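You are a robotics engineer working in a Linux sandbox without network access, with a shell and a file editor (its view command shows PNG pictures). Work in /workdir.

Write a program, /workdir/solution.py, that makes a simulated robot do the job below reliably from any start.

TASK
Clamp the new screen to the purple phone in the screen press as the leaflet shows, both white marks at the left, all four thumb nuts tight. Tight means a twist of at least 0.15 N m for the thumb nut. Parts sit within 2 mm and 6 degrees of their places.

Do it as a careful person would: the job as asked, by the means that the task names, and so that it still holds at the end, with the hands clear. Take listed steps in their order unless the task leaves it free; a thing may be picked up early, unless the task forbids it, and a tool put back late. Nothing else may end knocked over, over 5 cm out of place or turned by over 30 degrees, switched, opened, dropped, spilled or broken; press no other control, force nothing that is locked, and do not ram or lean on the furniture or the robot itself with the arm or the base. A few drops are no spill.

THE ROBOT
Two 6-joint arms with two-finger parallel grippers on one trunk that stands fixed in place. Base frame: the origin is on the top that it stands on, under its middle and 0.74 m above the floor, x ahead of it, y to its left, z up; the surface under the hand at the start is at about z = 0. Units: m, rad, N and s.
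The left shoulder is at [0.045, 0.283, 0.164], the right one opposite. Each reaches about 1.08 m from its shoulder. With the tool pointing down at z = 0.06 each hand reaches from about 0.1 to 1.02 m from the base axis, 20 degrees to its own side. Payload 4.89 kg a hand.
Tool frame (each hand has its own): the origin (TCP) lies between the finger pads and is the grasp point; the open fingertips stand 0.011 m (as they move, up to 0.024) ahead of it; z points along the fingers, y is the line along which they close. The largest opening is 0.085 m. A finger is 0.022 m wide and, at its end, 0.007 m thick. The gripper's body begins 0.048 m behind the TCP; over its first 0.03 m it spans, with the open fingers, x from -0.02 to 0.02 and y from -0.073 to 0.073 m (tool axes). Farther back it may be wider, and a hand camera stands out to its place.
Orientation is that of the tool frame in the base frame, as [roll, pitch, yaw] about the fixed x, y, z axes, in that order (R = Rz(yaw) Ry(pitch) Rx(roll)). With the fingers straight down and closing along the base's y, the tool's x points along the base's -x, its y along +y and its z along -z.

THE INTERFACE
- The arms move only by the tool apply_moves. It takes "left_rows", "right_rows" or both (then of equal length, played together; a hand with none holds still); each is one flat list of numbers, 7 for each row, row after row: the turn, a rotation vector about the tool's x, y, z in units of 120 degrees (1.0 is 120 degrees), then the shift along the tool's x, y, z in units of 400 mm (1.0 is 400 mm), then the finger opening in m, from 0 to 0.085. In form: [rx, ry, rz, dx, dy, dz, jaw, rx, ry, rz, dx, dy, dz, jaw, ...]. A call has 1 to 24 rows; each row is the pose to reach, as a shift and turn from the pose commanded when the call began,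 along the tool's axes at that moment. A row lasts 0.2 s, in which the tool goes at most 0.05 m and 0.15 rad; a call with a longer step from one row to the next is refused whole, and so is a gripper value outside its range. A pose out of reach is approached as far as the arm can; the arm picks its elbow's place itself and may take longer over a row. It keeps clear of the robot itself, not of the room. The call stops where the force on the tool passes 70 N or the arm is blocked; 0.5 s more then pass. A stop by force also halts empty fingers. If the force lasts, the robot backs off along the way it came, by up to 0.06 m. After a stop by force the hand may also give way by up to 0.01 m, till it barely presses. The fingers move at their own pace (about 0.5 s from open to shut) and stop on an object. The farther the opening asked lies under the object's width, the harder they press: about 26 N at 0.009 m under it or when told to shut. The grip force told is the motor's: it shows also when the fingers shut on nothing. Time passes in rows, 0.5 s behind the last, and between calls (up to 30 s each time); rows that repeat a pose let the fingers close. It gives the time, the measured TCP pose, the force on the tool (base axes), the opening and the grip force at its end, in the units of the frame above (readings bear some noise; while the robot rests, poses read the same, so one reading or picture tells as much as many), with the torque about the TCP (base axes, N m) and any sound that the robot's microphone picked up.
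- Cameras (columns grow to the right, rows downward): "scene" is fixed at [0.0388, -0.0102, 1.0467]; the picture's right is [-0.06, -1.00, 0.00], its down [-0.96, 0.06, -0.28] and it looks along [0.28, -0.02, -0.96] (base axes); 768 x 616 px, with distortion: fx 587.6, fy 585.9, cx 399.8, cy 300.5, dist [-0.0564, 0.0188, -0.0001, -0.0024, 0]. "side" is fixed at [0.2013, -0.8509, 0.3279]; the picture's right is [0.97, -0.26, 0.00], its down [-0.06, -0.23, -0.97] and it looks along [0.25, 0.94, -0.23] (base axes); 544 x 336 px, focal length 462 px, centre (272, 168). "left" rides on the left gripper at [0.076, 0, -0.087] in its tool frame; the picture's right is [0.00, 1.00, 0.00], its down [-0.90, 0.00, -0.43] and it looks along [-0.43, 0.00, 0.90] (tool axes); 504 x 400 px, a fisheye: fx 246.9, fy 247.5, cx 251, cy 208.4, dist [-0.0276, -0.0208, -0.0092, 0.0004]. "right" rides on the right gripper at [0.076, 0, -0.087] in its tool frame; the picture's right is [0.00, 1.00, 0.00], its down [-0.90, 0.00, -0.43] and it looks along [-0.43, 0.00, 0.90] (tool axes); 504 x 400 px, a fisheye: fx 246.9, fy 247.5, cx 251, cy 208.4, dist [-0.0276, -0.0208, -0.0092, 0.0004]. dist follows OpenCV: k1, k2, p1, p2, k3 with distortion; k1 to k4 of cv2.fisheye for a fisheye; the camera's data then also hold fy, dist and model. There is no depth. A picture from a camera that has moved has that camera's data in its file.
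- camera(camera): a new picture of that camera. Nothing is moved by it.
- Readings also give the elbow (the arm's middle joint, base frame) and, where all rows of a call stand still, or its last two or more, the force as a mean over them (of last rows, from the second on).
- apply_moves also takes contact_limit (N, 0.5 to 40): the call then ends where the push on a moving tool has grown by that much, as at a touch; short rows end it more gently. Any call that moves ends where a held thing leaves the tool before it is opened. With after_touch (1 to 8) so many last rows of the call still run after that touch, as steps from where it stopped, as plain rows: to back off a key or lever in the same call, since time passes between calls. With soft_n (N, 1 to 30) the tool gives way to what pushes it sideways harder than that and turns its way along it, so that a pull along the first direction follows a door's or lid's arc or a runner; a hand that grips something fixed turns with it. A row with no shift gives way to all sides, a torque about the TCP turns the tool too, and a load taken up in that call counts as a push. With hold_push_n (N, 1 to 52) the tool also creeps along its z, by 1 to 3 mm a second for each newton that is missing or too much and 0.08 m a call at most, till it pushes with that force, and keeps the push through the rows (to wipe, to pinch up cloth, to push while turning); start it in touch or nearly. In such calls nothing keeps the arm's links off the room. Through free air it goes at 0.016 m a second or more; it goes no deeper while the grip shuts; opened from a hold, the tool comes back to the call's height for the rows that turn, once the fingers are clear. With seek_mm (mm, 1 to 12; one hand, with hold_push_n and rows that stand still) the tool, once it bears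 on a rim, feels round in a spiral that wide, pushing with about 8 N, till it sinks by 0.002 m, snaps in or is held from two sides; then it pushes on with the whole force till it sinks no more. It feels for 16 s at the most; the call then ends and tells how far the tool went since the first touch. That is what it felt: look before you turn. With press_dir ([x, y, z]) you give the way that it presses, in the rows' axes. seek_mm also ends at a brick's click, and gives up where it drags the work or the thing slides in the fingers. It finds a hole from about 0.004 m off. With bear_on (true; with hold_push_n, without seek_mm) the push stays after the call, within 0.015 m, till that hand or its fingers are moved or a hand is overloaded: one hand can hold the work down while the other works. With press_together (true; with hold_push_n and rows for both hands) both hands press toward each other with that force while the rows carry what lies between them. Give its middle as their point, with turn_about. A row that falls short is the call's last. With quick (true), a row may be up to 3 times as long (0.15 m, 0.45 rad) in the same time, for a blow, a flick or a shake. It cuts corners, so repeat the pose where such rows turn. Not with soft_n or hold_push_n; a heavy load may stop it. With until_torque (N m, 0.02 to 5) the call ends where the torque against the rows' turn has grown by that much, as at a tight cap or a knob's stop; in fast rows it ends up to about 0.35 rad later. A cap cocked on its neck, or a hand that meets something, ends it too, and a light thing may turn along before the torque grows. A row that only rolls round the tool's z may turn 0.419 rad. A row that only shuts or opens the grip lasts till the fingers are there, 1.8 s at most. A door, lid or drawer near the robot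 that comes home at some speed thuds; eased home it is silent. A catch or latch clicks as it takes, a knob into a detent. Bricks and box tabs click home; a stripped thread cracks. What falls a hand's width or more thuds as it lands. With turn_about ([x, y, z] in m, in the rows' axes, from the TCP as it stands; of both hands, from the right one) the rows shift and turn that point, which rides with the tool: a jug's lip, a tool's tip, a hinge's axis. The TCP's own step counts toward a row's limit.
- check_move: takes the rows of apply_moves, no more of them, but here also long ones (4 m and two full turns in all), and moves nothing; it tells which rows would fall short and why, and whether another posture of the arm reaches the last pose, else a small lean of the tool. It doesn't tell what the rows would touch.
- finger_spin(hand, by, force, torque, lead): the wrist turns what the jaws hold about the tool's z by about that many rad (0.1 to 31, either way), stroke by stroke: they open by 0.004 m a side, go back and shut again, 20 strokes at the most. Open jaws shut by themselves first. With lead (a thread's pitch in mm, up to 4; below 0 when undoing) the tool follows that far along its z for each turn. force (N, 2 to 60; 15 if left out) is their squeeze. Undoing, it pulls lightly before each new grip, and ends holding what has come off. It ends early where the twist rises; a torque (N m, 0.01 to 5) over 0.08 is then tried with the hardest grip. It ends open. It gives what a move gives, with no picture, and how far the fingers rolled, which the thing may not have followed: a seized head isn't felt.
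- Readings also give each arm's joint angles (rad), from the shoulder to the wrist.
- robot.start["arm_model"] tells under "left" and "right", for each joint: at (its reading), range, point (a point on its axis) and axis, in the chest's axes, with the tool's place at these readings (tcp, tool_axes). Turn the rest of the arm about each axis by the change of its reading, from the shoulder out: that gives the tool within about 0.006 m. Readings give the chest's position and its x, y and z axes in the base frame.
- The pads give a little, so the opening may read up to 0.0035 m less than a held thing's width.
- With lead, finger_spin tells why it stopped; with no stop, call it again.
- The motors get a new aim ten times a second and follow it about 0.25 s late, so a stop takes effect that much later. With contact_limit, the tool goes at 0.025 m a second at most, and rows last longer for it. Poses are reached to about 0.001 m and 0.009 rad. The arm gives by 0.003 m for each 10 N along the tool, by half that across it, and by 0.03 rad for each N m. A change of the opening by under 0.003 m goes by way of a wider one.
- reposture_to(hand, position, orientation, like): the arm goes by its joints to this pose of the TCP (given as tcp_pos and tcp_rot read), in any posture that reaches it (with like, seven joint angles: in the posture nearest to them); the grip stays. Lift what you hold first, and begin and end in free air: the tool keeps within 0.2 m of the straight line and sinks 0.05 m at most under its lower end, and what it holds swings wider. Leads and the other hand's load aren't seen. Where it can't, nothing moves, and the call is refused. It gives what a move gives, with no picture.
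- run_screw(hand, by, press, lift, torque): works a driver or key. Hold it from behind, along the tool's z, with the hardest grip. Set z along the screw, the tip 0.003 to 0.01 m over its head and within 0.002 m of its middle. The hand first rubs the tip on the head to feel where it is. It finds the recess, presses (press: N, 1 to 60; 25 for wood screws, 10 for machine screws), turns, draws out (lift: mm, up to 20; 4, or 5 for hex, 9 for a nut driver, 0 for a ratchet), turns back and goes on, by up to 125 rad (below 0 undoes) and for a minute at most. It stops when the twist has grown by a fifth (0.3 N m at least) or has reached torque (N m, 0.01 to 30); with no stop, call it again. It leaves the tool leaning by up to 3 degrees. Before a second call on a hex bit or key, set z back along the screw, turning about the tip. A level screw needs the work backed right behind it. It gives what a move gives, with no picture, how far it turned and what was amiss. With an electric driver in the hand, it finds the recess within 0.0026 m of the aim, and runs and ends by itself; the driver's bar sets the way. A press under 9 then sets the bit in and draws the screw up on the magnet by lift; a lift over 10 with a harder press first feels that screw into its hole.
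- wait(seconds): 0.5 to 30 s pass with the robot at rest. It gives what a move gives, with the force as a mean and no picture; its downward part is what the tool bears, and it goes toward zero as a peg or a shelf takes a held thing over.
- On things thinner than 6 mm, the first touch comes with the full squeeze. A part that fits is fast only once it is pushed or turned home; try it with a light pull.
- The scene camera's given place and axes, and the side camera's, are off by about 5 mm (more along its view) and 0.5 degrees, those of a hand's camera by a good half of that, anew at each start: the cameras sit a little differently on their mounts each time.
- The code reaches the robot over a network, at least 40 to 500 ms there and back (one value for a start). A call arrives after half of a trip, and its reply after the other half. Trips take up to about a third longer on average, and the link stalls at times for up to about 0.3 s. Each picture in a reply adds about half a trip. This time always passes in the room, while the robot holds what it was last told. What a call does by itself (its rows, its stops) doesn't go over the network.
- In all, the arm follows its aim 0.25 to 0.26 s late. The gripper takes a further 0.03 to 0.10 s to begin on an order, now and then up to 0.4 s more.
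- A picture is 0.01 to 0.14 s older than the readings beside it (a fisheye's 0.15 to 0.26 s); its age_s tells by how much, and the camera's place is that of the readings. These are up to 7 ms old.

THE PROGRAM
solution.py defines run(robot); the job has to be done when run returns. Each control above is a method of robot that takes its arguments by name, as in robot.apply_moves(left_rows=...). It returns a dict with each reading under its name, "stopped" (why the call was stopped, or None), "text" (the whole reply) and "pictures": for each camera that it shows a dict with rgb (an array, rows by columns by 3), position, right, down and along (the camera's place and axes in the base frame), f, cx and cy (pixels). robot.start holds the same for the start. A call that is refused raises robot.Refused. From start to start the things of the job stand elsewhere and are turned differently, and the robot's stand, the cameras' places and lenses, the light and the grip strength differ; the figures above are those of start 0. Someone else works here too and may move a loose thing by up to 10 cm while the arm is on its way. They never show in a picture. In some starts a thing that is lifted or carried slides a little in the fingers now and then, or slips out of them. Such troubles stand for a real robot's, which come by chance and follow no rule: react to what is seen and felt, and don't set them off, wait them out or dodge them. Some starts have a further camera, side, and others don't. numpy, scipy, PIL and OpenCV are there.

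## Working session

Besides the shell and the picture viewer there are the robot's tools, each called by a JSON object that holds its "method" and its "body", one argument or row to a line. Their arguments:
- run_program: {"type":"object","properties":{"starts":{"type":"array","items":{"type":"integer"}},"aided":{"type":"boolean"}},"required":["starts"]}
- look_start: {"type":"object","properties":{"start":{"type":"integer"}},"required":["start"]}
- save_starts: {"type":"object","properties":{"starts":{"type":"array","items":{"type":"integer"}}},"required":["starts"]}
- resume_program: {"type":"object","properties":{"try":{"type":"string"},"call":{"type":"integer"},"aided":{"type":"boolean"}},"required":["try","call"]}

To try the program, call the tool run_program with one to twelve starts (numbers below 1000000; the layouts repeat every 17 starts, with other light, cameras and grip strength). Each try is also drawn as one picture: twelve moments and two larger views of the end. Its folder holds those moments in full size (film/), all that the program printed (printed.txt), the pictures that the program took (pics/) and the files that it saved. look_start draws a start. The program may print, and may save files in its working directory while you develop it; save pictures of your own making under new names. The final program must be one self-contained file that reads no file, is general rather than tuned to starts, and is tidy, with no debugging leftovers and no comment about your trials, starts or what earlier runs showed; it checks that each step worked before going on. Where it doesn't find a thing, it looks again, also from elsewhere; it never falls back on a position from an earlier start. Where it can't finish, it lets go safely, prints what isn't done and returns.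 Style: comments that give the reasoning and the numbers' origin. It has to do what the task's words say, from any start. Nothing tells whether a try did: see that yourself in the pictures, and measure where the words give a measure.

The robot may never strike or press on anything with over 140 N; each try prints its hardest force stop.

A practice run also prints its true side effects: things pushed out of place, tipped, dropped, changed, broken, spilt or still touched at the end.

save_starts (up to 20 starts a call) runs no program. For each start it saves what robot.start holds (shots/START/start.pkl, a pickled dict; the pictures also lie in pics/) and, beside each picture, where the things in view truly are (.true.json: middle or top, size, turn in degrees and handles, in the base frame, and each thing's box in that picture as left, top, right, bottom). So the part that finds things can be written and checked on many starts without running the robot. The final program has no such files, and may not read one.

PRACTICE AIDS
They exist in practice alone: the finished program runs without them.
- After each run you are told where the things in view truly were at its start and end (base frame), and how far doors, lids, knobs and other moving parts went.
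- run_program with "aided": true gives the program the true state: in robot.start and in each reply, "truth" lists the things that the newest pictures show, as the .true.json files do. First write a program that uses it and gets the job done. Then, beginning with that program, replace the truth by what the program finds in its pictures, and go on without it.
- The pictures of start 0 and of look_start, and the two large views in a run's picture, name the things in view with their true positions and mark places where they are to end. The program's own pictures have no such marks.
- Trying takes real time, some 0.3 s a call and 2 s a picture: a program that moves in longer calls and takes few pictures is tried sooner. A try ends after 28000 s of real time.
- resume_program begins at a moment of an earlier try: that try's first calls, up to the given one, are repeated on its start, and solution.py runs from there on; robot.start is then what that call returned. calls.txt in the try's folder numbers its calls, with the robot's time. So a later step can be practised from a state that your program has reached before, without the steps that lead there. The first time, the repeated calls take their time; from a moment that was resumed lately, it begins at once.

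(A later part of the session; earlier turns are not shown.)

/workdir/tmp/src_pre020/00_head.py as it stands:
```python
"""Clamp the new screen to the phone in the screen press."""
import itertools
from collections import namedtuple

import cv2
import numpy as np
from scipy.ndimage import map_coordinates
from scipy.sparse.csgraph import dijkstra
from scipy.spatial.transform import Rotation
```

```bash
cd /workdir && ls && wc -l src/*.py && cat build.sh && cat src/00_head.py src/05_parts.py
```

```text
build.sh
cl.sh
dev.py
devlog.py
devrun.py
drops.py
e1.py
e2.py
e3.py
e4.py
e5.py
e6.py
e7.py
e8.py
e9.py
exp1.py
exp2.py
exp_base.py
fit0.py
mk.py
mont.py
nuts.py
orc.py
pics
pm.py
pm2.py
rp.py
runs
shots
slides.py
sm.sh
solution.py
src
start0
stats.py
t1.py
t10.py
t11.py
t12.py
t13.py
t2.py
t3.py
t4.py
t5.py
t6.py
t7.py
t8.py
t9.py
tmp
tp.py
ts.py
tsv.py
tv.py
    10 src/00_head.py
    40 src/05_parts.py
   202 src/10_arm.py
   465 src/20_vision.py
   134 src/22_fallen.py
   134 src/25_bench.py
   283 src/30_motion.py
   287 src/35_grips.py
   327 src/37_sight.py
   465 src/40_job.py
    10 src/50_run.py
  2357 total
#!/bin/bash
# build.sh final | dev | fast [extra.py]
cd /workdir
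if [ "$1" = final ]; then cat src/*.py > solution.py
else (cat src/*.py devlog.py; [ "$1" = fast ] && echo "FAST = True" || echo "FAST = False"; cat devrun.py $2) > solution.py; fi
python3 -m pyflakes solution.py 2>/dev/null | head; python3 -c "import ast;ast.parse(open('solution.py').read())"; wc -l solution.py
"""Clamp the new screen to the phone in the screen press."""
import itertools
from collections import namedtuple
from contextlib import contextmanager, suppress

import cv2
import numpy as np
from scipy.ndimage import map_coordinates
from scipy.sparse.csgraph import dijkstra
from scipy.spatial.transform import Rotation


# --------------------------------------------------------------------------------------
# The kit. Sizes are in metres, measured in close pictures and by touch. A part's frame has
# its origin in the middle of its underside and x along its length.
# --------------------------------------------------------------------------------------
SIZE = {'press': (0.176, 0.124, 0.014), 'mat': (0.180, 0.160, 0.003),
        'phone': (0.132, 0.060, 0.008), 'screen': (0.128, 0.056, 0.002),
        'pad': (0.131, 0.059, 0.004), 'plate': (0.131, 0.059, 0.008),
        'bar': (0.112, 0.018, 0.010), 'buffer': (0.018, 0.018, 0.010),
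        'nut': (0.025, 0.025, 0.014)}
NUT_HUB, HUB_RADIUS = 0.0045, 0.008                 # a nut's wheel stands this high on its hub
RADIUS = {'buffer': 0.0087, 'nut': 0.0124}          # as their edges show
SLABS = ('phone', 'screen', 'pad', 'plate')         # the leaflet's steps 2 to 5
MARKED = ('phone', 'screen')
RINGS = ('buffer', 'nut')
COUNT = {'press': 1, 'phone': 1, 'screen': 1, 'pad': 1, 'plate': 1, 'bar': 2, 'buffer': 4, 'nut': 4}
MAT_OFFSET = 0.235                                  # of each mat from the middle between them
RISER, RISER_OFFSET = (0.044, 0.110, 0.012), 0.047  # two blocks on each mat carry the slabs

# In the press's frame its label runs along the edge at -y, so the white marks belong at -x.
STUDS = [(x, y) for x in (-0.036, 0.036) for y in (-0.046, 0.046)]
STUD_TOP = 0.064
NEST_INNER, NEST_OUTER, NEST_ARM_END, NEST_TOP = (0.0665, 0.0305), (0.0765, 0.0384), 0.050, 0.032
# Height of each part's underside in the finished stack.
SEAT = {'phone': 0.014, 'screen': 0.021, 'pad': 0.023, 'plate': 0.027, 'bar': 0.035,
        'buffer': 0.045, 'nut': 0.055}

# The leaflet's sheet, from the middle of its lower edge: half width, lean back and height.
LEAFLET_HALF, LEAFLET_DEPTH, LEAFLET_TOP = 0.212, 0.150, 0.270

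# What isn't part of the job keeps its place by the mats: ranges of x and y from the middle
# between the mats, and heights.
FURNITURE = {'left wall': ((-1.5, 1.0), (0.60, 1.2), 2.0), 'back wall': ((0.415, 1.0), (-2.0, 2.0), 2.0),
             'cup': ((0.285, 0.390), (-0.425, -0.320), 0.125), 'bottle': ((0.275, 0.355), (0.46, 0.54), 0.21),
             'other kit, small parts': ((-0.10, 0.14), (-0.58, -0.43), 0.03),
             'other kit, posts': ((-0.045, 0.05), (-0.465, -0.44), 0.085),
             'other kit, tall parts': ((-0.11, 0.165), (-1.2, -0.505), 0.21),
             'other kit, leaflet': ((0.18, 0.42), (-1.2, -0.66), 0.29)}
WORKTOP = (-0.37, 0.40), (-0.43, 0.58)              # where loose parts may lie, likewise
```

```bash
cd /workdir && cat src/10_arm.py src/25_bench.py
```

```text
# --------------------------------------------------------------------------------------
# Geometry
# --------------------------------------------------------------------------------------
UP = np.array([0.0, 0.0, 1.0])


def wrap(angle, period=2 * np.pi):
    return (angle + period / 2) % period - period / 2


def turn(vector):
    """Rotation matrix of a rotation vector."""
    return cv2.Rodrigues(np.asarray(vector, float))[0]


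def turn_of(matrix):
    """Rotation vector of a rotation matrix."""
    return Rotation.from_matrix(matrix).as_rotvec()


class Pose:
    """A place p and axes R (columns) in some frame."""

    def __init__(self, p, R=None):
        self.p = np.array(p, float)
        self.R = np.eye(3) if R is None else R

    @staticmethod
    def flat(x, y, z=0.0, yaw=0.0):
        return Pose([x, y, z], turn(UP * yaw))

    @property
    def yaw(self):
        return np.arctan2(self.R[1, 0], self.R[0, 0])

    def __matmul__(self, other):
        return Pose(self.out(other.p), self.R @ other.R)

    def inverse(self):
        return Pose(-self.R.T @ self.p, self.R.T)

    def out(self, points):
        return np.asarray(points) @ self.R.T + self.p

    def into(self, points):
        return (np.asarray(points) - self.p) @ self.R

    def moved(self, shift):
        return Pose(self.p + shift, self.R)

    def nudged(self, step):
        """Shifted by step[:3] and turned by step[3:], both in its own axes."""
        return Pose(self.out(step[:3]), self.R @ turn(step[3:]))

    def apart(self, other):
        """Distance on the plan."""
        return np.linalg.norm((self.p - other.p)[:2])


HALF_TURN = Pose.flat(0, 0, 0, np.pi)


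def rolled(angle):
    return Pose([0, 0, 0], turn([angle, 0, 0]))


def middle(kind, pose):
    return pose @ Pose([0, 0, SIZE[kind][2] / 2])


def tool_axes(heading, lean=0.0, roll=0.0):
    """Fingers down, the camera's side (tool x) towards `heading`. A lean about the closing
    line moves the wrist away from the camera's side, a roll towards one finger."""
    c, s = np.cos(heading), np.sin(heading)
    return np.array([[c, s, 0], [s, -c, 0], [0, 0, -1.0]]) @ turn([roll, 0, 0]) @ turn([0, lean, 0])


def tip_reach(opening):
    """How far the fingertips stand ahead of the TCP (measured by touching the bench)."""
    return np.interp(opening, [0.0, 0.018, 0.025, 0.040, 0.056, 0.060, 0.070, 0.085],
                     [0.0239, 0.0242, 0.0240, 0.0225, 0.0198, 0.0189, 0.0160, 0.0107])


# --------------------------------------------------------------------------------------
# The arms as chains of balls
# --------------------------------------------------------------------------------------
# The right arm, from robot.start["arm_model"]; the left one is its mirror image.
ARM_BASE = np.array([0.06, -0.42, 0.164])
UPPER_ARM, FOREARM, SIDE_STEP, WRIST_LINK, HAND_LENGTH = 0.425, 0.392, 0.134, 0.100, 0.242
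# Joint ranges (swing, shoulder, elbow, three of the wrist), a little inside the real ones
# and away from the stretched elbow and the straight wrist, where steering is poor.
JOINT_LOW = np.array([-2.9, -1.60, 0.25, -1.10, 0.45, -2.98])
JOINT_HIGH = np.array([2.9, 1.90, 2.82, 4.70, 2.69, 2.98])


def chain(start, end, radius, count):
    return np.c_[np.linspace(start, end, count), np.full(count, radius)]


# The trunk as the pictures show it: a foot, a bracket and a pole that leans backwards.
TRUNK = np.vstack([[[0, 0, 0.025, 0.053]],
                   chain([-0.10, 0.012, 0.08], [0.064, 0.012, 0.08], 0.02, 9),
                   chain([-0.10, -0.012, 0.08], [0.064, -0.012, 0.08], 0.02, 9),
                   chain([0, 0, 0.10], [-0.17, 0, 0.80], 0.028, 22)])


def hand_balls(opening):
    """Balls (x, y, z, radius) round the gripper and its camera, in the tool frame."""
    tip, half = tip_reach(opening), opening / 2
    finger = np.array([[x, half + y, tip - back, r] for x in (-0.007, 0.0, 0.007)
                       for y, back, r in ((0.0035, 0.004, 0.0045), (0.004, 0.012, 0.005),
                                          (0.006, 0.025, 0.007))]
                      + [[0, half + 0.014, tip - 0.044, 0.016],
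                         [0, 0.047 + 0.11 * opening, -0.066, 0.018],
                         [0, 0.016 + half / 2, -0.050, 0.019]])
    body = [[0, 0, -0.088, 0.042], [0, 0, -0.125, 0.040],
            [0.078, 0, -0.102, 0.030], [0.045, 0, -0.128, 0.022]]
    return np.vstack([finger, finger * [1, -1, 1, 1], body])


class Linkage:
    """One arm's kinematics in the posture that it starts in. A configuration is (swing,
    reach and height of the wrist, the wrist's pitch, bend and roll): straight lines between
    configurations go round the arm's own base and keep an upright tool upright."""
    FOOT, INNER, OUTER = 3, 15, 26                  # the balls up to the shoulder, elbow and wrist

    def __init__(self, side):
        self.mirror = np.array([1.0, 1.0 if side == 'right' else -1.0, 1.0])
        self.base = ARM_BASE * self.mirror

    def config(self, pose):
        """The configuration for a tool pose; NaN where the wrist can't get there."""
        x, z = pose.R[:, 0] * self.mirror, pose.R[:, 2] * self.mirror
        wrist = pose.p * self.mirror - HAND_LENGTH * z - ARM_BASE
        distance = np.hypot(wrist[0], wrist[1])
        if distance < SIDE_STEP + 0.01:
            return np.full(6, np.nan)
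        swing = wrap(np.arctan2(wrist[1], wrist[0]) - np.arcsin(SIDE_STEP / distance))
        ahead = np.array([np.cos(swing), np.sin(swing), 0])
        pitch = np.arctan2(-z @ ahead, -z[2])
        link = np.cos(pitch) * ahead - np.sin(pitch) * UP
        wrist = wrist - WRIST_LINK * link
        return np.array([swing, wrist @ ahead, wrist[2], pitch, np.arccos(z @ np.cross(UP, ahead)),
                         np.arctan2(-x @ np.cross(z, link), -x @ link)])

    def frames(self, configs):
        swing, reach, height, pitch, bend, roll = np.atleast_2d(configs).T[:, :, None]
        ahead = np.cos(swing) * [1, 0, 0] + np.sin(swing) * [0, 1, 0]
        side = np.cross(UP, ahead)
        link = np.cos(pitch) * ahead - np.sin(pitch) * UP
        z = np.cos(bend) * side - np.sin(bend) * (np.sin(pitch) * ahead + np.cos(pitch) * UP)
        x = -np.cos(roll) * link - np.sin(roll) * np.cross(z, link)
        wrist = ARM_BASE + reach * ahead + height * UP
        tcp = wrist + SIDE_STEP * side + WRIST_LINK * link + HAND_LENGTH * z
        x, z = x * self.mirror, z * self.mirror
        return ahead, side, link, wrist, tcp * self.mirror, np.stack([x, np.cross(z, x), z], -1)

    def pose(self, config):
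        tcp, axes = self.frames(config)[-2:]
        return Pose(tcp[0], axes[0])

    def joints(self, configs):
        swing, reach, height, pitch, bend, roll = np.atleast_2d(configs).T
        elbow = np.arccos(np.clip((reach ** 2 + height ** 2 - UPPER_ARM ** 2 - FOREARM ** 2)
                                  / (2 * UPPER_ARM * FOREARM), -1, 1))
        shoulder = np.arctan2(reach, height) - np.arctan2(
            FOREARM * np.sin(elbow), UPPER_ARM + FOREARM * np.cos(elbow))
        return np.stack([swing, shoulder, elbow, shoulder + elbow - pitch, bend, roll], -1)

    def in_range(self, configs):
        joints = self.joints(configs)
        return np.all((joints > JOINT_LOW) & (joints < JOINT_HIGH), axis=1)

    def balls(self, configs, carried):
        """Centres (configuration, ball, 3) and radii of the arm's links, followed by those of
        `carried`, balls in the tool frame. The radii are the housings' in the pictures."""
        ahead, side, link, wrist, tcp, axes = self.frames(configs)
        shoulder = self.joints(configs)[:, 1:2]
        base = ARM_BASE + 0 * ahead
        elbow = base + UPPER_ARM * (np.sin(shoulder) * ahead + np.cos(shoulder) * UP)
        outer = wrist + SIDE_STEP * side
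        links = [(base - 0.13 * UP, base, 0.065, 3),
                 (base + 0.06 * side, base + 0.155 * side, 0.062, 3),
                 (base + 0.138 * side, elbow + 0.138 * side, 0.052, 10),
                 (elbow + 0.155 * side, elbow + 0.01 * side, 0.062, 3),
                 (elbow + 0.007 * side, wrist + 0.007 * side, 0.044, 10),
                 (wrist - 0.015 * side, outer, 0.043, 4),
                 (outer - 0.015 * link, outer + WRIST_LINK * link, 0.043, 3)]
        centres = [np.linspace(a, b, n, axis=1) * self.mirror for a, b, _, n in links]
        carried = np.vstack([chain([0, 0, -0.257], [0, 0, -0.165], 0.043, 4), carried])
        centres.append(tcp[:, None] + carried[:, :3] @ axes.transpose(0, 2, 1))
        radii = [np.full(n, r) for _, _, r, n in links] + [carried[:, 3]]
        return np.concatenate(centres, 1), np.concatenate(radii)


def ball_gap(centres, radii, others, other_radii):
    """Per configuration, the least gap between two sets of balls."""
    a, b = centres.astype(np.float32), others.astype(np.float32)
    square = (a * a).sum(-1)[..., None] + (b * b).sum(-1)[..., None, :] - 2 * a @ np.swapaxes(b, -1, -2)
    return ((np.sqrt(np.abs(square)) - other_radii.astype(np.float32)).min(2) - radii).min(1)


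# --------------------------------------------------------------------------------------
# What is known of the bench
# --------------------------------------------------------------------------------------
class Trouble(Exception):
    """A step didn't work; the message says what was seen or felt."""


class Box:
    """A block given by its ranges of x, y and z in a frame."""

    def __init__(self, frame, xs, ys, zs):
        self.corners = frame.out(corners(xs, ys, zs))
        self.centre = Pose(self.corners.mean(0), frame.R)
        self.half = np.ptp([xs, ys, zs], axis=1) / 2
        self.top = self.corners[:, 2].max()

    @staticmethod
    def standing(frame, size):
        return Box(frame, (-size[0] / 2, size[0] / 2), (-size[1] / 2, size[1] / 2), (0, size[2]))

    def distance(self, points):
        over = np.abs(self.centre.into(points)) - self.half
        return np.linalg.norm(np.maximum(over, 0), axis=-1) + np.minimum(over.max(-1), 0)


class Part:
    def __init__(self, kind, pose, score=0.0, grain=np.inf):
        self.kind, self.pose, self.score = kind, pose, score
        self.grain = grain                          # metres a pixel in the view that showed it
        self.examined = False                       # just seen from several sides
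        self.askew = False                          # propped up, on its edge or upside down
        self.seen = None                            # where it showed in the press, once let go

    @property
    def box(self):
        return Box.standing(self.pose, SIZE[self.kind])


class Bench:
    def __init__(self, frame, leaflet):
        self.frame = frame
        self.furniture = [Box(frame, xs, ys, (0, height)) for xs, ys, height in FURNITURE.values()]
        # An unseen leaflet is given all the room behind the mats that it might take.
        half = LEAFLET_HALF if leaflet else 0.31
        sheet = (leaflet or frame.moved([0.18, 0, 0])) @ Pose([0, 0, 0], turn([0, np.arctan2(LEAFLET_DEPTH, LEAFLET_TOP), 0]))
        self.furniture.append(Box(sheet, (0, 0.12), (-half, half), (0, np.hypot(LEAFLET_DEPTH, LEAFLET_TOP))))
        self.mats = [Box.standing(frame.moved([0, y, 0]), SIZE['mat']) for y in (-MAT_OFFSET, MAT_OFFSET)]
        self.risers = frame.p + corners((-RISER_OFFSET, RISER_OFFSET), (-MAT_OFFSET, MAT_OFFSET), [0])
        self.mats += [Box.standing(Pose(spot), RISER) for spot in self.risers]
        self.press = None
        self.loose = []                             # parts, in the base frame
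        self.fitted = []                            # parts, in the press's frame

    def missing(self, kind):
        return COUNT[kind] - sum(part.kind == kind for part in self.fitted)

    def seats(self, kind):
        """The free places for a part of this kind, in the press's frame."""
        spots = STUDS if kind in RINGS else [(x, 0) for x, _ in STUDS[::2]] if kind == 'bar' else [(0, 0)]
        if kind == 'screen':                        # the recess of the phone as that lies
            spots = [self.fitted[0].pose.p[:2]]
        seats = [Pose.flat(x, y, SEAT[kind], np.pi / 2 * (kind == 'bar')) for x, y in spots]
        return [seat for seat in seats if all(part.kind != kind or part.pose.apart(seat) > 0.02 for part in self.fitted)]

    def press_boxes(self, studs=True):
        if self.press is None:
            return []
        (xo, yo), press = NEST_OUTER, self.press
        return ([Box.standing(press, SIZE['press'])]
                + [Box(press, (s * NEST_ARM_END, s * xo), (-yo, yo), (0, NEST_TOP)) for s in (1, -1)]
                + [Box.standing(press @ Pose.flat(x, y), (0.006, 0.006, STUD_TOP)) for x, y in STUDS if studs]
                + [Part(part.kind, press @ part.pose).box for part in self.fitted])

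    def low_things(self, but=None):
        return self.mats + self.press_boxes() + [part.box for part in self.loose if part is not but]

    def ground(self, point):
        """The height that a small part would lie on at this place."""
        under = [box.top for box in self.mats + self.press_boxes() if box.half[:2].min() > 0.02
                 and box.distance(np.r_[point[:2], box.centre.p[2]]) < 0]
        return max(under, default=0.0)

    def straddles(self, part):
        """Whether a small part may be tilted by a mat's edge under it."""
        rim = part.pose.out(outline(part.kind, 24)[:, :3] * [1, 1, 0])
        return part.kind not in SLABS and len({self.ground(point) for point in rim}) > 1

    def region(self, centre=None, radius=np.inf):
        """Ranges of x and y: the worktop, or its share round a centre."""
        centre = self.frame.p if centre is None else centre
        return [(max(low + origin, at - radius), min(high + origin, at + radius))
                for (low, high), origin, at in zip(WORKTOP, self.frame.p, centre)]

    def clutter_mask(self, view):
        return view.masked([box.corners for box in self.furniture[2:] if box.distance(view.pose.p) > 0.05])

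    def spot_press(self, view, centre=None, radius=np.inf, hidden=None):
        """(score, pose) of the press in this view, either way round, or None."""
        found = match(view, 'press', *self.region(centre, radius), 0.0, hidden, least=0.4)
        return found[0] if found else None

    def notice(self, view, centre=None, radius=np.inf):
        """Bring the list of loose parts up to date with a view. Where it shows the bench at
        least about as finely as earlier views did, its word counts."""
        xs, ys = self.region(centre, radius)
        if xs[0] >= xs[1] or ys[0] >= ys[1]:
            return
        hidden = self.clutter_mask(view)
        # The nest's black corners would pass for nuts, and fitted parts for loose ones.
        without_press = view.masked([box.corners for box in self.press_boxes()[1:]], hidden)
        grey = any(self.missing(kind) for kind in ('phone', 'screen', 'plate'))
        seen = []
        for kind in ['plate'] * grey + [kind for kind in ('pad', 'bar') + RINGS if self.missing(kind)]:
            for score, pose in match(view, kind, xs, ys, RISER[2] * (kind in SLABS), without_press):
                pose = view.lowered(pose, self.ground(pose.p), SIZE[kind][2])
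                name, pose = tell_slab(view, pose) if kind == 'plate' else (kind, pose)
                # Bare metal between the nest's corners looks a little like a grey slab.
                doubtful = kind == 'plate' and score < 0.72 and pose.apart(self.press) < 0.07
                if self.missing(name) and not doubtful:
                    seen.append(Part(name, pose, score, view.grain(pose.p)))
        for part in list(self.loose):
            x, y, _ = part.pose.p
            in_sight = view.shows(view.project(part.box.corners), without_press).mean() > 0.8
            renewed = any(new.pose.apart(part.pose) < 0.02 for new in seen)
            if (xs[0] < x < xs[1] and ys[0] < y < ys[1] and (in_sight or renewed)
                    and view.grain(part.pose.p) < max(1.3 * part.grain, 0.0013)):
                self.loose.remove(part)
        self.loose += [new for new in seen if all(new.pose.apart(old.pose) > 0.02 for old in self.loose)]
        # What is printed on a slab looks a little like a small part.
        slabs = [part for part in self.loose if part.kind in SLABS]
        self.loose = [part for part in self.loose if part.kind in SLABS or part.score > 0.75 or all(
            outside(*slab.pose.into(part.pose.p)[:2], slab.kind) > 0.003 for slab in slabs)]
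```

```bash
cd /workdir && cat src/20_vision.py
```

```text
# --------------------------------------------------------------------------------------
# Pictures
# --------------------------------------------------------------------------------------
def ramp(value, low, high):
    return np.clip((value - low) / (high - low), 0, 1)


def corners(*values):
    """Every combination of the values given for each coordinate."""
    return np.array(list(itertools.product(*values)), float)


BALL_SKIN = corners(*[(-1, 0, 1)] * 3)
BALL_SKIN = 1.1 * BALL_SKIN / np.maximum(np.linalg.norm(BALL_SKIN, axis=1, keepdims=True), 1)


def finger_solids(opening):
    """Convex pieces, in the tool frame, that cover the gripper as its own camera sees it."""
    tip, half = tip_reach(opening), opening / 2
    pad = corners((-0.012, 0.012), (half - 0.0015, half + 0.009), (tip + 0.0015, tip - 0.040))
    outer = np.vstack([corners((-0.015, 0.015), (half + 0.002, half + 0.020), [tip - 0.026]),
                       corners((-0.020, 0.020), (half, half + 0.034), [tip - 0.046]),
                       corners((-0.020, 0.020), (0.030, 0.072), [-0.085])])
    inner = np.vstack([corners((-0.021, 0.021), (half + 0.001, half + 0.016), [tip - 0.040]),
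                       corners((-0.021, 0.021), (0.002, 0.025), [-0.080])])
    pieces = [piece * [1, side, 1] for piece in (pad, outer, inner) for side in (1, -1)]
    return pieces + [corners((-0.02, 0.034), (-0.04, 0.04), (-0.064, -0.09))]


class View:
    """A picture with its camera. A hand's camera is placed by the tool's pose and the arm's
    mount, so the view gains from a later calibration of that mount."""

    def __init__(self, picture, arm=None, tool=None):
        self.lens, self.arm, self.tool = picture, arm, tool
        self.rgb = np.asarray(picture['rgb'], np.float32)
        self.smooth = cv2.GaussianBlur(self.rgb, (0, 0), 0.7)
        self.given = Pose(picture['position'], np.array([picture[k] for k in ('right', 'down', 'along')]).T)
        self.hidden = np.zeros(self.rgb.shape[:2], np.uint8)
        if picture.get('model') == 'fisheye':
            # The picture is a disc; its black corners are the dark areas that reach the frame's.
            _, labels = cv2.connectedComponents((self.smooth.max(2) < 14).astype(np.uint8))
            rim = np.isin(labels, [k for k in labels[[0, 0, -1, -1], [0, -1, 0, -1]] if k])
            rows, columns = np.indices(rim.shape)
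            rim &= np.hypot(columns - picture['cx'], rows - picture['cy']) > 0.45 * rim.shape[1]
            self.hidden = cv2.dilate(rim.astype(np.uint8), np.ones((9, 9), np.uint8))
        self.tone = None

    @property
    def pose(self):
        return self.tool @ self.arm.mount if self.arm else self.given

    def pixels(self, local):
        """Pixels of points given in the camera's frame; far outside where out of sight."""
        lens = self.lens
        x, y, z = np.moveaxis(local, -1, 0)
        k = lens.get('dist', np.zeros(5))
        if lens.get('model') == 'fisheye':
            radius = np.hypot(x, y) + 1e-12
            angle = np.arctan2(radius, z)
            bent = angle * np.polyval([k[3], k[2], k[1], k[0], 1], np.minimum(angle, 1.25) ** 2)
            u, v = x * bent / radius, y * bent / radius
        else:
            x, y = x / np.maximum(z, 0.01), y / np.maximum(z, 0.01)
            square = np.minimum(x * x + y * y, 2.5)
            gain = np.polyval([k[4], k[1], k[0], 1], square)
            u = x * gain + np.clip(2 * k[2] * x * y + k[3] * (square + 2 * x * x), -0.1, 0.1)
            v = y * gain + np.clip(k[2] * (square + 2 * y * y) + 2 * k[3] * x * y, -0.1, 0.1)
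        return np.stack([lens['f'] * u + lens['cx'], lens.get('fy', lens['f']) * v + lens['cy']], -1)

    def project(self, points):
        return self.pixels(self.pose.into(points))

    def grain(self, point):
        """Metres that a pixel covers on the bench near this point."""
        spots = self.project(point + 0.001 * np.array([[0, 0, 0], [1, 0, 0], [0, 1, 0]]))
        return 0.001 / np.sqrt(abs(np.linalg.det(spots[1:] - spots[0])) + 1e-9)

    def lowered(self, pose, foot, height):
        """Where a part seen at `pose` is if its underside is really at the height `foot`."""
        eye = self.pose.p - UP * height
        return Pose(eye + (pose.p - eye) * (foot - eye[2]) / (pose.p[2] - eye[2]), pose.R)

    def shows(self, pixels, hidden=None):
        hidden = self.hidden if hidden is None else hidden
        limit = np.array(hidden.shape[::-1]) - 2
        safe = np.clip(pixels, 1, limit)
        spot = np.rint(safe).astype(int)
        return np.all(safe == pixels, -1) & (hidden[spot[..., 1], spot[..., 0]] == 0)

    def masked(self, solids, hidden=None):
        """The mask of hidden pixels with those behind these convex solids added."""
        hidden = (self.hidden if hidden is None else hidden).copy()
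        for solid in solids:
            local = self.pose.into(solid)
            if local[:, 2].max() > 0.02:
                if len(solid) < 20:                 # long edges bend in a fisheye
                    local = np.linspace(local[:, None], local[None], 5).reshape(-1, 3)
                outline = np.clip(self.pixels(local), -4000, 4000).astype(np.int32)
                cv2.fillConvexPoly(hidden, cv2.convexHull(outline), 1)
        return hidden

    def balance(self, beige=None):
        """Express colours as log ratios (red/green, blue/green, green) against the bench's
        beige, which takes out each camera's exposure and colour cast. Gives that beige; the
        one passed in serves where too little of the bench shows."""
        log = np.log(self.smooth + 8)
        tone = np.dstack([log[..., 0] - log[..., 1], log[..., 2] - log[..., 1], log[..., 1]])
        below = self.pose.p[:2] if self.arm else (0.3, 0.1)
        span = np.linspace(-0.3, 0.3, 70)
        spots = self.project(corners(np.clip(below[0] + span, 0.05, 0.5), below[1] + span, [0]))
        spots = np.rint(spots[self.shows(spots)]).astype(int)
        sample = tone[spots[:, 1], spots[:, 0]]
        warmth = sample[:, 0] - sample[:, 1]
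        sample = sample[(warmth > 0.08) & (warmth < 0.55) & (sample[:, 0] < 0.25)]
        if len(sample) > 50:
            beige = np.median(sample, 0)
        self.tone = tone - np.float32(np.median(tone, (0, 1)) if beige is None else beige)
        return beige

    def sample(self, points, hidden=None):
        """Colours at points (rows, columns, 3), and where they are in sight."""
        spots = self.project(points).astype(np.float32)
        seen = self.shows(spots, hidden)
        spots = np.clip(spots, -1, 5000)
        return cv2.remap(self.tone, spots[..., 0], spots[..., 1], cv2.INTER_LINEAR), seen

    def patch(self, frame, x, y, z):
        """Colours in sight on a rectangle given in a frame by its ranges of x and y."""
        tone, seen = self.sample(frame.out(corners(np.linspace(*x, 9), np.linspace(*y, 9), [z]))[None])
        return tone[seen]


COLOUR = {'pad': 'orange', 'bar': 'red', 'buffer': 'yellow', 'nut': 'dull'}


def colour_maps(tone):
    """How far each colour is that of a part. Against the bench, (red/green, blue/green) is
    (0.7, 0.1) on a bar, (0.53, -0.39) on the pad, (0.13, -0.9) on a buffer, (-0.29, 0.38) on
    a mat and (-0.06, 0.16) on anything grey, however bright."""
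    a, b, light = np.moveaxis(tone, -1, 0)
    blue = ramp(b - a, 0.42, 0.55) * ramp(light, -1.2, -0.9)
    dark = ramp(-light, 0.45, 0.85) * ramp(-a, -0.25, -0.12) * ramp(b, -0.25, -0.1) * (1 - blue)
    grey = np.maximum(ramp(b - a, 0.07, 0.15) * (1 - blue), dark)
    return {'red': ramp(a, 0.17, 0.33) * ramp(b, -0.22, -0.1), 'blue': blue, 'dark': dark, 'grey': grey,
            'orange': ramp(a, 0.25, 0.4) * ramp(-b, 0.1, 0.22),
            'yellow': ramp(-b, 0.15, 0.35) * ramp(-a, -0.4, -0.28),
            'dull': grey * ramp(-light, 0.05, 0.35)}


# --------------------------------------------------------------------------------------
# Finding parts: their shapes are matched to colour maps of the bench as seen from above
# --------------------------------------------------------------------------------------
def outside(x, y, kind):
    """Distance from a part's outline on the plan, negative within it."""
    length, width, _ = SIZE[kind]
    radius = width / 2 if kind in RINGS + ('bar',) else 0.006
    dx, dy = np.abs(x) - length / 2 + radius, np.abs(y) - width / 2 + radius
    return np.hypot(np.maximum(dx, 0), np.maximum(dy, 0)) + np.minimum(np.maximum(dx, dy), 0) - radius


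def pattern(kind, x, y):
    """Regions (colour, weight, where) whose weighted mean colours add up to 1 on the part."""
    if kind == 'mats':
        edge = outside(x, np.abs(y) - MAT_OFFSET, 'mat')
        return [('blue', 1, (edge < -0.001) & (edge > -0.009)), ('blue', -1, (edge > 0.002) & (edge < 0.012))]
    edge = outside(x, y, kind)
    if kind == 'press':
        nest = np.maximum(np.abs(x) - NEST_OUTER[0], np.abs(y) - NEST_OUTER[1])
        walls = (nest < 0) & (nest > -0.009) & (np.abs(x) > NEST_ARM_END)
        return [('dark', 0.7, walls), ('dark', -0.5, (edge < -0.003) & (nest > 0.005)),
                ('grey', 0.3, (edge < -0.003) & (nest > 0.003)), ('grey', -0.3, (edge > 0.008) & (edge < 0.016))]
    colour = COLOUR.get(kind, 'grey')
    if kind in RINGS:
        return [(colour, 1, (edge < -0.0005) & (np.hypot(x, y) > 0.004)),
                (colour, -1.5, (edge > 0.005) & (edge < 0.011))]
    return [(colour, 0.5, edge < -0.002), (colour, 0.5, (edge < -0.001) & (edge > -0.007)),
            (colour, -1, (edge > 0.002) & (edge < 0.009))]


def match(view, kind, xs, ys, foot, hidden=None, least=0.5):
    """(score, pose) of the places within the ranges xs, ys where a part that stands at the
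    height `foot` fits the view, best first. A half-hidden one scores less."""
    fine = xs[1] - xs[0] < 0.4
    step = (0.001 if fine else 0.002) if kind in RINGS else 0.003 if fine or kind == 'bar' else 0.004
    half = {'mats': 0.34, 'press': 0.125}.get(kind) or np.hypot(*SIZE[kind][:2]) / 2 + 0.012
    height = {'mats': 0.002, 'press': 0.023}.get(kind) or SIZE[kind][2] * 0.8
    gx, gy = np.arange(xs[0] - half, xs[1] + half, step), np.arange(ys[0] - half, ys[1] + half, step)
    grid = np.stack(np.meshgrid(gx, gy, [foot + height], indexing='ij'), -1)[:, :, 0]
    tone, seen = view.sample(grid, hidden)
    seen = seen.astype(np.float32)
    maps = colour_maps(tone)
    offsets = np.arange(-round(half / step), round(half / step) + 1) * step
    u, v = np.meshgrid(offsets, offsets, indexing='ij')
    yaws = {'mats': np.radians(np.arange(-9, 10, 3)), 'buffer': [0.0], 'nut': [0.0]}.get(
        kind, np.radians(np.arange(0, 180, 6 if fine else 7.5)))
    best, best_yaw = np.zeros_like(seen), np.zeros_like(seen)
    for yaw in yaws:
        score, sight = 0, 1
        for colour, weight, where in pattern(kind, u * np.cos(yaw) + v * np.sin(yaw),
                                             v * np.cos(yaw) - u * np.sin(yaw)):
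            kernel = (where / where.sum()).astype(np.float32)
            share, total = [cv2.filter2D(layer, -1, kernel, borderType=cv2.BORDER_CONSTANT)
                            for layer in (seen, maps[colour] * seen)]
            score = score + weight * total / np.maximum(share, 0.1)
            sight = np.minimum(sight, share)
        score = score * (0.5 + 0.5 * sight) * (sight > 0.3)
        best_yaw[score > best] = yaw
        best = np.maximum(best, score)
    best[(gx < xs[0]) | (gx > xs[1])] = 0
    best[:, (gy < ys[0]) | (gy > ys[1])] = 0
    found = []
    while best.max() > least and len(found) < 12:
        i, j = np.unravel_index(best.argmax(), best.shape)
        pose = Pose.flat(gx[i], gy[j], foot, best_yaw[i, j])
        found.append((float(best[i, j]), pose))
        if kind == 'mats':
            break
        local = pose.into(grid)
        best[outside(local[..., 0], local[..., 1], kind) < 0.4 * SIZE[kind][1]] = 0
    return found


def mark_contrast(view, pose, kind):
    """How much brighter than its surroundings the white mark is, taken at -x, for the pose
    as it is and turned end for end."""
    contrasts = []
    for frame in (pose, pose @ HALF_TURN):
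        top = SIZE[kind][2]
        mark = view.patch(frame, (-0.060, -0.053), (-0.006, 0.006), top)
        beside = view.patch(frame, (-0.049, -0.042), (-0.012, 0.012), top)
        enough = min(len(mark), len(beside)) > 20
        contrasts.append(np.percentile(mark[:, 2], 70) - np.median(beside[:, 2]) if enough else 0.0)
    return contrasts


def tell_slab(view, pose):
    """Which of the three grey slabs this is, and its pose with any white mark at -x. The
    phone has an orange plug opposite its mark; the screen is black unless it glares."""
    turned = pose @ HALF_TURN
    plugs = [view.patch(frame, (0.044, 0.055), (-0.007, 0.007), 0.006) for frame in (pose, turned)]
    warmth = [np.percentile(p[:, 0] - p[:, 1], 70) if len(p) > 20 else 0.0 for p in plugs]
    if max(warmth) > 0.2:
        return 'phone', pose if warmth[0] > warmth[1] else turned
    marks = mark_contrast(view, pose, 'screen')
    core = view.patch(pose, (-0.028, 0.028), (-0.015, 0.015), 0.004)
    flanks = np.vstack([view.patch(frame, (0.039, 0.050), (-0.02, 0.02), 0.004) for frame in (pose, turned)])
    if min(len(core), len(flanks)) < 20:
        return 'plate', pose
    core, flanks = np.median(core[:, 2]), np.median(flanks[:, 2])
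    if flanks > -0.6 and flanks - core > 0.5 and max(marks) < 0.6:
        return 'phone', pose if marks[0] > marks[1] else turned
    if max(marks) > 0.4 or min(core, flanks) < -0.9:
        return 'screen', pose if marks[0] > marks[1] else turned
    return 'plate', pose


def label_contrast(view, press):
    """Print on the press's edge at -y less that on its edge at +y: the lettering makes the
    brightness along its line vary where bare metal's doesn't."""
    busy = []
    for side in (-1, 1):
        line = press.out(corners(np.linspace(-0.022, 0.022, 60), side * np.array([0.054, 0.055, 0.056]), [0.014]))
        beside = line + press.R[:, 1] * side * -0.006
        (on, seen), (off, seen_too) = view.sample(line[None]), view.sample(beside[None])
        if (seen & seen_too).mean() < 0.7:
            return 0.0
        busy.append(np.median((off - on)[seen & seen_too][:, 2]))
    return busy[0] - busy[1]


def find_leaflet(views, bench):
    """The leaflet's foot: the pose at which the sheet's lower and side edges best divide pale
    paper from the bench. It stands somewhere behind the mats."""
    slope = np.array([LEAFLET_DEPTH, 0, LEAFLET_TOP]) / np.hypot(LEAFLET_DEPTH, LEAFLET_TOP)
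    along = np.outer(np.linspace(-0.19, 0.19, 16), [0, 1, 0])
    rise = np.outer(np.linspace(0.02, 0.12, 5), slope)
    paper = np.vstack([along + 0.014 * slope] + [rise + [0, s * (LEAFLET_HALF - 0.007), 0] for s in (1, -1)])
    bare = np.vstack([along - [0.010, 0, 0]] + [rise + [0, s * (LEAFLET_HALF + 0.007), 0] for s in (1, -1)])
    best = np.array([bench.p[0] + 0.2, bench.p[1], 0.0])
    for spans, counts in (((0.09, 0.15, 0.35), (19, 31, 15)), ((0.012, 0.016, 0.05), (9, 9, 9))):
        trials = best + corners(*[np.linspace(-s, s, n) for s, n in zip(spans, counts)])
        cos, sin = np.cos(trials[:, 2:]), np.sin(trials[:, 2:])
        total, count = 0, 0
        for view in views:
            pale, seen = [], True
            for points in (paper, bare):
                x, y, z = points.T
                tone, shown = view.sample(np.stack([trials[:, :1] + cos * x - sin * y,
                                                    trials[:, 1:2] + sin * x + cos * y, z + 0 * cos], -1))
                pale.append(np.clip(tone[..., 1] - tone[..., 0], -0.05, 0.15) + 0.3 * np.clip(tone[..., 2], -0.4, 0.3))
                seen = seen & shown
            total = total + (np.clip(pale[0] - pale[1], -0.1, 0.2) * seen).sum(1)
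            count = count + seen.sum(1)
        score = total / np.maximum(count, 0.7 * np.max(count) + 1)
        best = trials[score.argmax()]
    return Pose.flat(best[0], best[1], 0, best[2]) if score.max() > 0.07 else None


# --------------------------------------------------------------------------------------
# Measuring parts: their edges are fitted to the picture's, to a fraction of a pixel
# --------------------------------------------------------------------------------------
# Mixes of red, green, blue and log(blue/green) that rise on leaving a region of that colour.
# The last holds in the fingers' shadow too. ANY takes a change of whatever kind, for surfaces
# that mirror the light.
DARK, BRIGHT, ANY = (0.33, 0.33, 0.33, 0), (-0.33, -0.33, -0.33, 0), (0, 0, 0, 0)
RED, ORANGE, YELLOW = (-0.8, 0.8, 0, 0), (-0.7, 0, 0.7, 0), (0, 0, 0, 60)


def side(start, end, count):
    """Points and outward normals along a side of an outline that runs anticlockwise."""
    dx, dy = np.subtract(end, start) / np.linalg.norm(np.subtract(end, start))
    return np.c_[np.linspace(start, end, count), np.tile([dy, -dx], (count, 1))]


def rectangle(length, width, trim, spacing, x=0.0):
    a, b = length / 2, width / 2
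    long = side((trim - a, -b), (a - trim, -b), max(2, round(length / spacing / 1.5)))
    short = side((a, trim - b), (a, b - trim), max(2, round(width / spacing)))
    return np.vstack([long, short, -long, -short]) + [x, 0, 0, 0]


def circle(radius, count, x=0.0, span=(0, 2 * np.pi)):
    angles = np.linspace(*span, count, endpoint=False)
    normals = np.c_[np.cos(angles), np.sin(angles)]
    return np.c_[normals * radius + [x, 0], normals]


def outline(kind, count):
    """About that many points (x, y, normal x, normal y) round a part's rim."""
    length, width, _ = SIZE[kind]
    if kind in RINGS:
        return circle(RADIUS[kind], count)
    if kind == 'bar':
        flank, cap = side((-0.036, -0.009), (0.036, -0.009), count // 4 + 1), circle(0.010, count // 4 - 1, 0.046, (-1.6, 1.85))
        return np.vstack([flank, cap, -flank, -cap])
    return rectangle(length, width, 0.008, 0.29 / count)


def edges_of(kind, eye):
    """Rows (x, y, z, normal x, normal y, colour mix) of the edges that show from `eye`, all
    in the part's frame."""
    def edge(rim, top, mix, foot=None):
        # Where a wall faces the camera, its outline against the background is its far end.
        facing = ((eye[:2] - rim[:, :2]) * rim[:, 2:]).sum(1) > 0
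        z = np.where(facing == (eye[2] > top), top if foot is None else foot, top)
        return np.c_[rim[:, :2], z, rim[:, 2:], np.tile(mix, (len(z), 1))]

    if kind in ('press', 'filled press'):
        (xi, yi), (xo, yo), end = NEST_INNER, NEST_OUTER, NEST_ARM_END
        half = [side((xo, 0.002), (xo, yo - 0.004), 11), side((xo - 0.004, yo), (end + 0.003, yo), 8),
                side((end, yo - 0.002), (end, yi + 0.004), 2)]
        if kind == 'press':
            half += [side((xi, yi - 0.008), (xi, 0.002), 8), side((end + 0.003, yi), (xi - 0.007, yi), 4)]
        walls = np.vstack([np.vstack(half) * [sx, sy, sx, sy] for sx in (1, -1) for sy in (1, -1)])
        base = edge(rectangle(0.176, 0.124, 0.012, 0.007), 0.0133, ANY, 0)
        # The walls' upper edges are bevelled by 2 mm.
        return np.vstack([edge(walls, NEST_TOP - 0.002, DARK, 0.014), base[base[:, 2] > 0]])
    if kind == 'screen mark':
        return edge(rectangle(0.0045, 0.018, 0.002, 0.002, -0.0572), SIZE['screen'][2], BRIGHT)
    if kind.startswith('fallen'):
        # Any way up and on any ground: the nearer face's rim, and the other's where a wall shows.
        kind = kind.split()[1]
        rim, faces = outline(kind, 40 if kind == 'buffer' else 60), [0, SIZE[kind][2]]
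        rim[:, :2] += 0.0003 * rim[:, 2:] * (kind == 'buffer')
        wall = ((eye[:2] - rim[:, :2]) * rim[:, 2:]).sum(1) > 0.2 * np.linalg.norm(eye)
        near, far = sorted(faces, key=lambda z: abs(eye[2] - z))
        return np.vstack([edge(rim, near, ANY), edge(rim[wall], far, ANY)])
    length, width, top = SIZE[kind]
    if kind == 'phone':                             # battery, mark and plug are flat prints
        return np.vstack([edge(rectangle(0.0716, 0.0415, 0.003, 0.003, 0.002), top, DARK),
                          edge(rectangle(0.005, 0.018, 0.002, 0.004, -0.056), top, BRIGHT),
                          edge(rectangle(0.012, 0.018, 0.003, 0.004, 0.0495), top, ORANGE)])
    if kind in SLABS:                               # the plate's walls mirror the bench, so don't show
        return edge(outline(kind, 83), top - 0.0003, ORANGE if kind == 'pad' else ANY,
                    None if kind == 'plate' else 0.0003)
    if kind == 'bar':
        return edge(outline(kind, 60), top, RED, 0)
    if kind == 'buffer':
        return edge(outline(kind, 48), top, YELLOW, 0.0005)
    hub = circle(HUB_RADIUS, 32)
    hub = hub[(hub[:, 2:] @ eye[:2] > max(eye[2], 0))]      # where the wheel doesn't hide it
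    hole = [edge(circle(0.0033, 16), top * (eye[2] > 0), DARK)] * int(abs(eye[2]) > 0.4 * np.hypot(*eye[:2]))
    return np.vstack([edge(outline(kind, 48), top, DARK, NUT_HUB), edge(hub, 0, ANY), *hole])


def edge_offsets(view, local, rows, hidden, reach):
    """For edge rows of a part at `local` (its pose in the camera's frame): their pixels, their
    outward directions, how far outward the picture's edges lie (NaN: none), and which show."""
    points, normals = rows[:, :3], np.c_[rows[:, 3:5], np.zeros(len(rows))]
    spots, ahead, beyond = [view.pixels(local.out(points + 0.001 * d)) for d in (0, np.cross(UP, normals), normals)]
    across = (ahead - spots)[:, ::-1] * [1, -1]
    across *= (np.sign(((beyond - spots) * across).sum(1)) / (np.linalg.norm(across, axis=1) + 1e-9))[:, None]
    steps = np.arange(-reach - 1, reach + 1.01, 0.25)
    line = spots[:, None] + steps[:, None] * across[:, None]
    profile = np.stack([map_coordinates(layer, (line[..., 1], line[..., 0]), order=1, mode='nearest')
                        for layer in (*np.moveaxis(view.smooth, -1, 0), view.tone[..., 1])], -1)
    change, steps, line = profile[:, 6:] - profile[:, :-6], steps[3:-3], line[:, 3:-3]
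    mix = rows[:, None, 5:]
    strength = np.where(mix.any(-1), (change * mix).sum(-1), np.linalg.norm(change, axis=-1) * 0.58)
    # Only peaks count, and of two the nearer unless the other is much stronger.
    peaks = np.zeros_like(strength)
    inner = strength[:, 1:-1]
    peaks[:, 1:-1] = inner * ((inner >= strength[:, :-2]) & (inner > strength[:, 2:]))
    peaks *= view.shows(line, hidden)
    k = np.clip((peaks * np.exp(-0.8 * (steps / reach) ** 2)).argmax(1), 1, len(steps) - 2)
    n = np.arange(len(k))
    before, at, after = strength[n, k - 1], peaks[n, k], strength[n, k + 1]
    offsets = steps[k] + 0.125 * (before - after) / np.minimum(before - 2 * at + after, -1e-6)
    shown = view.shows(spots, hidden)
    return spots, across, np.where(shown & (at > 5), offsets, np.nan), shown


def fit_edges(kind, views, place, spread, hidden, reaches):
    """Robust least squares for numbers x with the prior 0 +- spread, where place(view, x) is
    the part's pose in that view's camera frame. Gives x, and the share of the edges in sight
    that agree within a pixel."""
    spread = np.asarray(spread, float)
    x = np.zeros(len(spread))
    for reach in reaches:
        slopes, misses, in_sight = [], [], 0
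        for view in views:
            local = place(view, x)
            rows = edges_of(kind, local.inverse().p)
            spots, across, offsets, shown = edge_offsets(view, local, rows, hidden, reach)
            moves = [((view.pixels(place(view, x + d).out(rows[:, :3])) - spots) * across).sum(1) / 1e-5
                     for d in 1e-5 * np.eye(len(x))]
            found = np.isfinite(offsets)
            slopes.append(np.array(moves).T[found])
            misses.append(offsets[found])
            in_sight += shown.sum()
        slopes, misses = np.vstack(slopes), np.concatenate(misses)
        if len(misses) < 8:
            return x, 0.0
        change = np.zeros(len(x))
        for scale in np.geomspace(reach, max(0.5, reach / 5), 6):
            weights = 1 / (1 + ((misses - slopes @ change) / scale) ** 2) ** 2
            normal = (slopes.T * weights) @ slopes + np.diag(spread ** -2)
            change = np.linalg.solve(normal, (slopes.T * weights) @ misses - x / spread ** 2)
        x = x + change
    return x, (np.abs(misses - slopes @ change) < 1).sum() / in_sight


LYING = (0.01, 0.01, 1e-5, 1e-5, 1e-5, 0.2)         # free to shift and turn on the plan only


def measure(views, kind, guess, spread=LYING, hidden=None, reaches=(8, 5, 3, 2, 2)):
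    """A part's pose near a guess, and the share of its edges that agree."""
    starts = {view: view.pose.inverse() @ guess for view in views}
    x, share = fit_edges(kind, views, lambda view, x: starts[view].nudged(x), spread, hidden, reaches)
    return guess.nudged(x), share


def calibrate(arm, views, press):
    """Correct the mount of an arm's camera, which is off by some 3 mm and 0.3 degrees, so that
    views from different sides agree on the press. Gives the press's pose and the edges' share."""
    def place(view, x):
        return (view.tool @ arm.mount.nudged(x[6:])).inverse() @ press.nudged(x[:6])

    x, share = fit_edges('press', views, place, LYING + (0.004,) * 3 + (0.008,) * 3, None, (14, 10, 6, 4, 3, 2, 2))
    if share > 0.5:
        arm.mount = arm.mount.nudged(x[6:])
    return press.nudged(x[:6]), share
```

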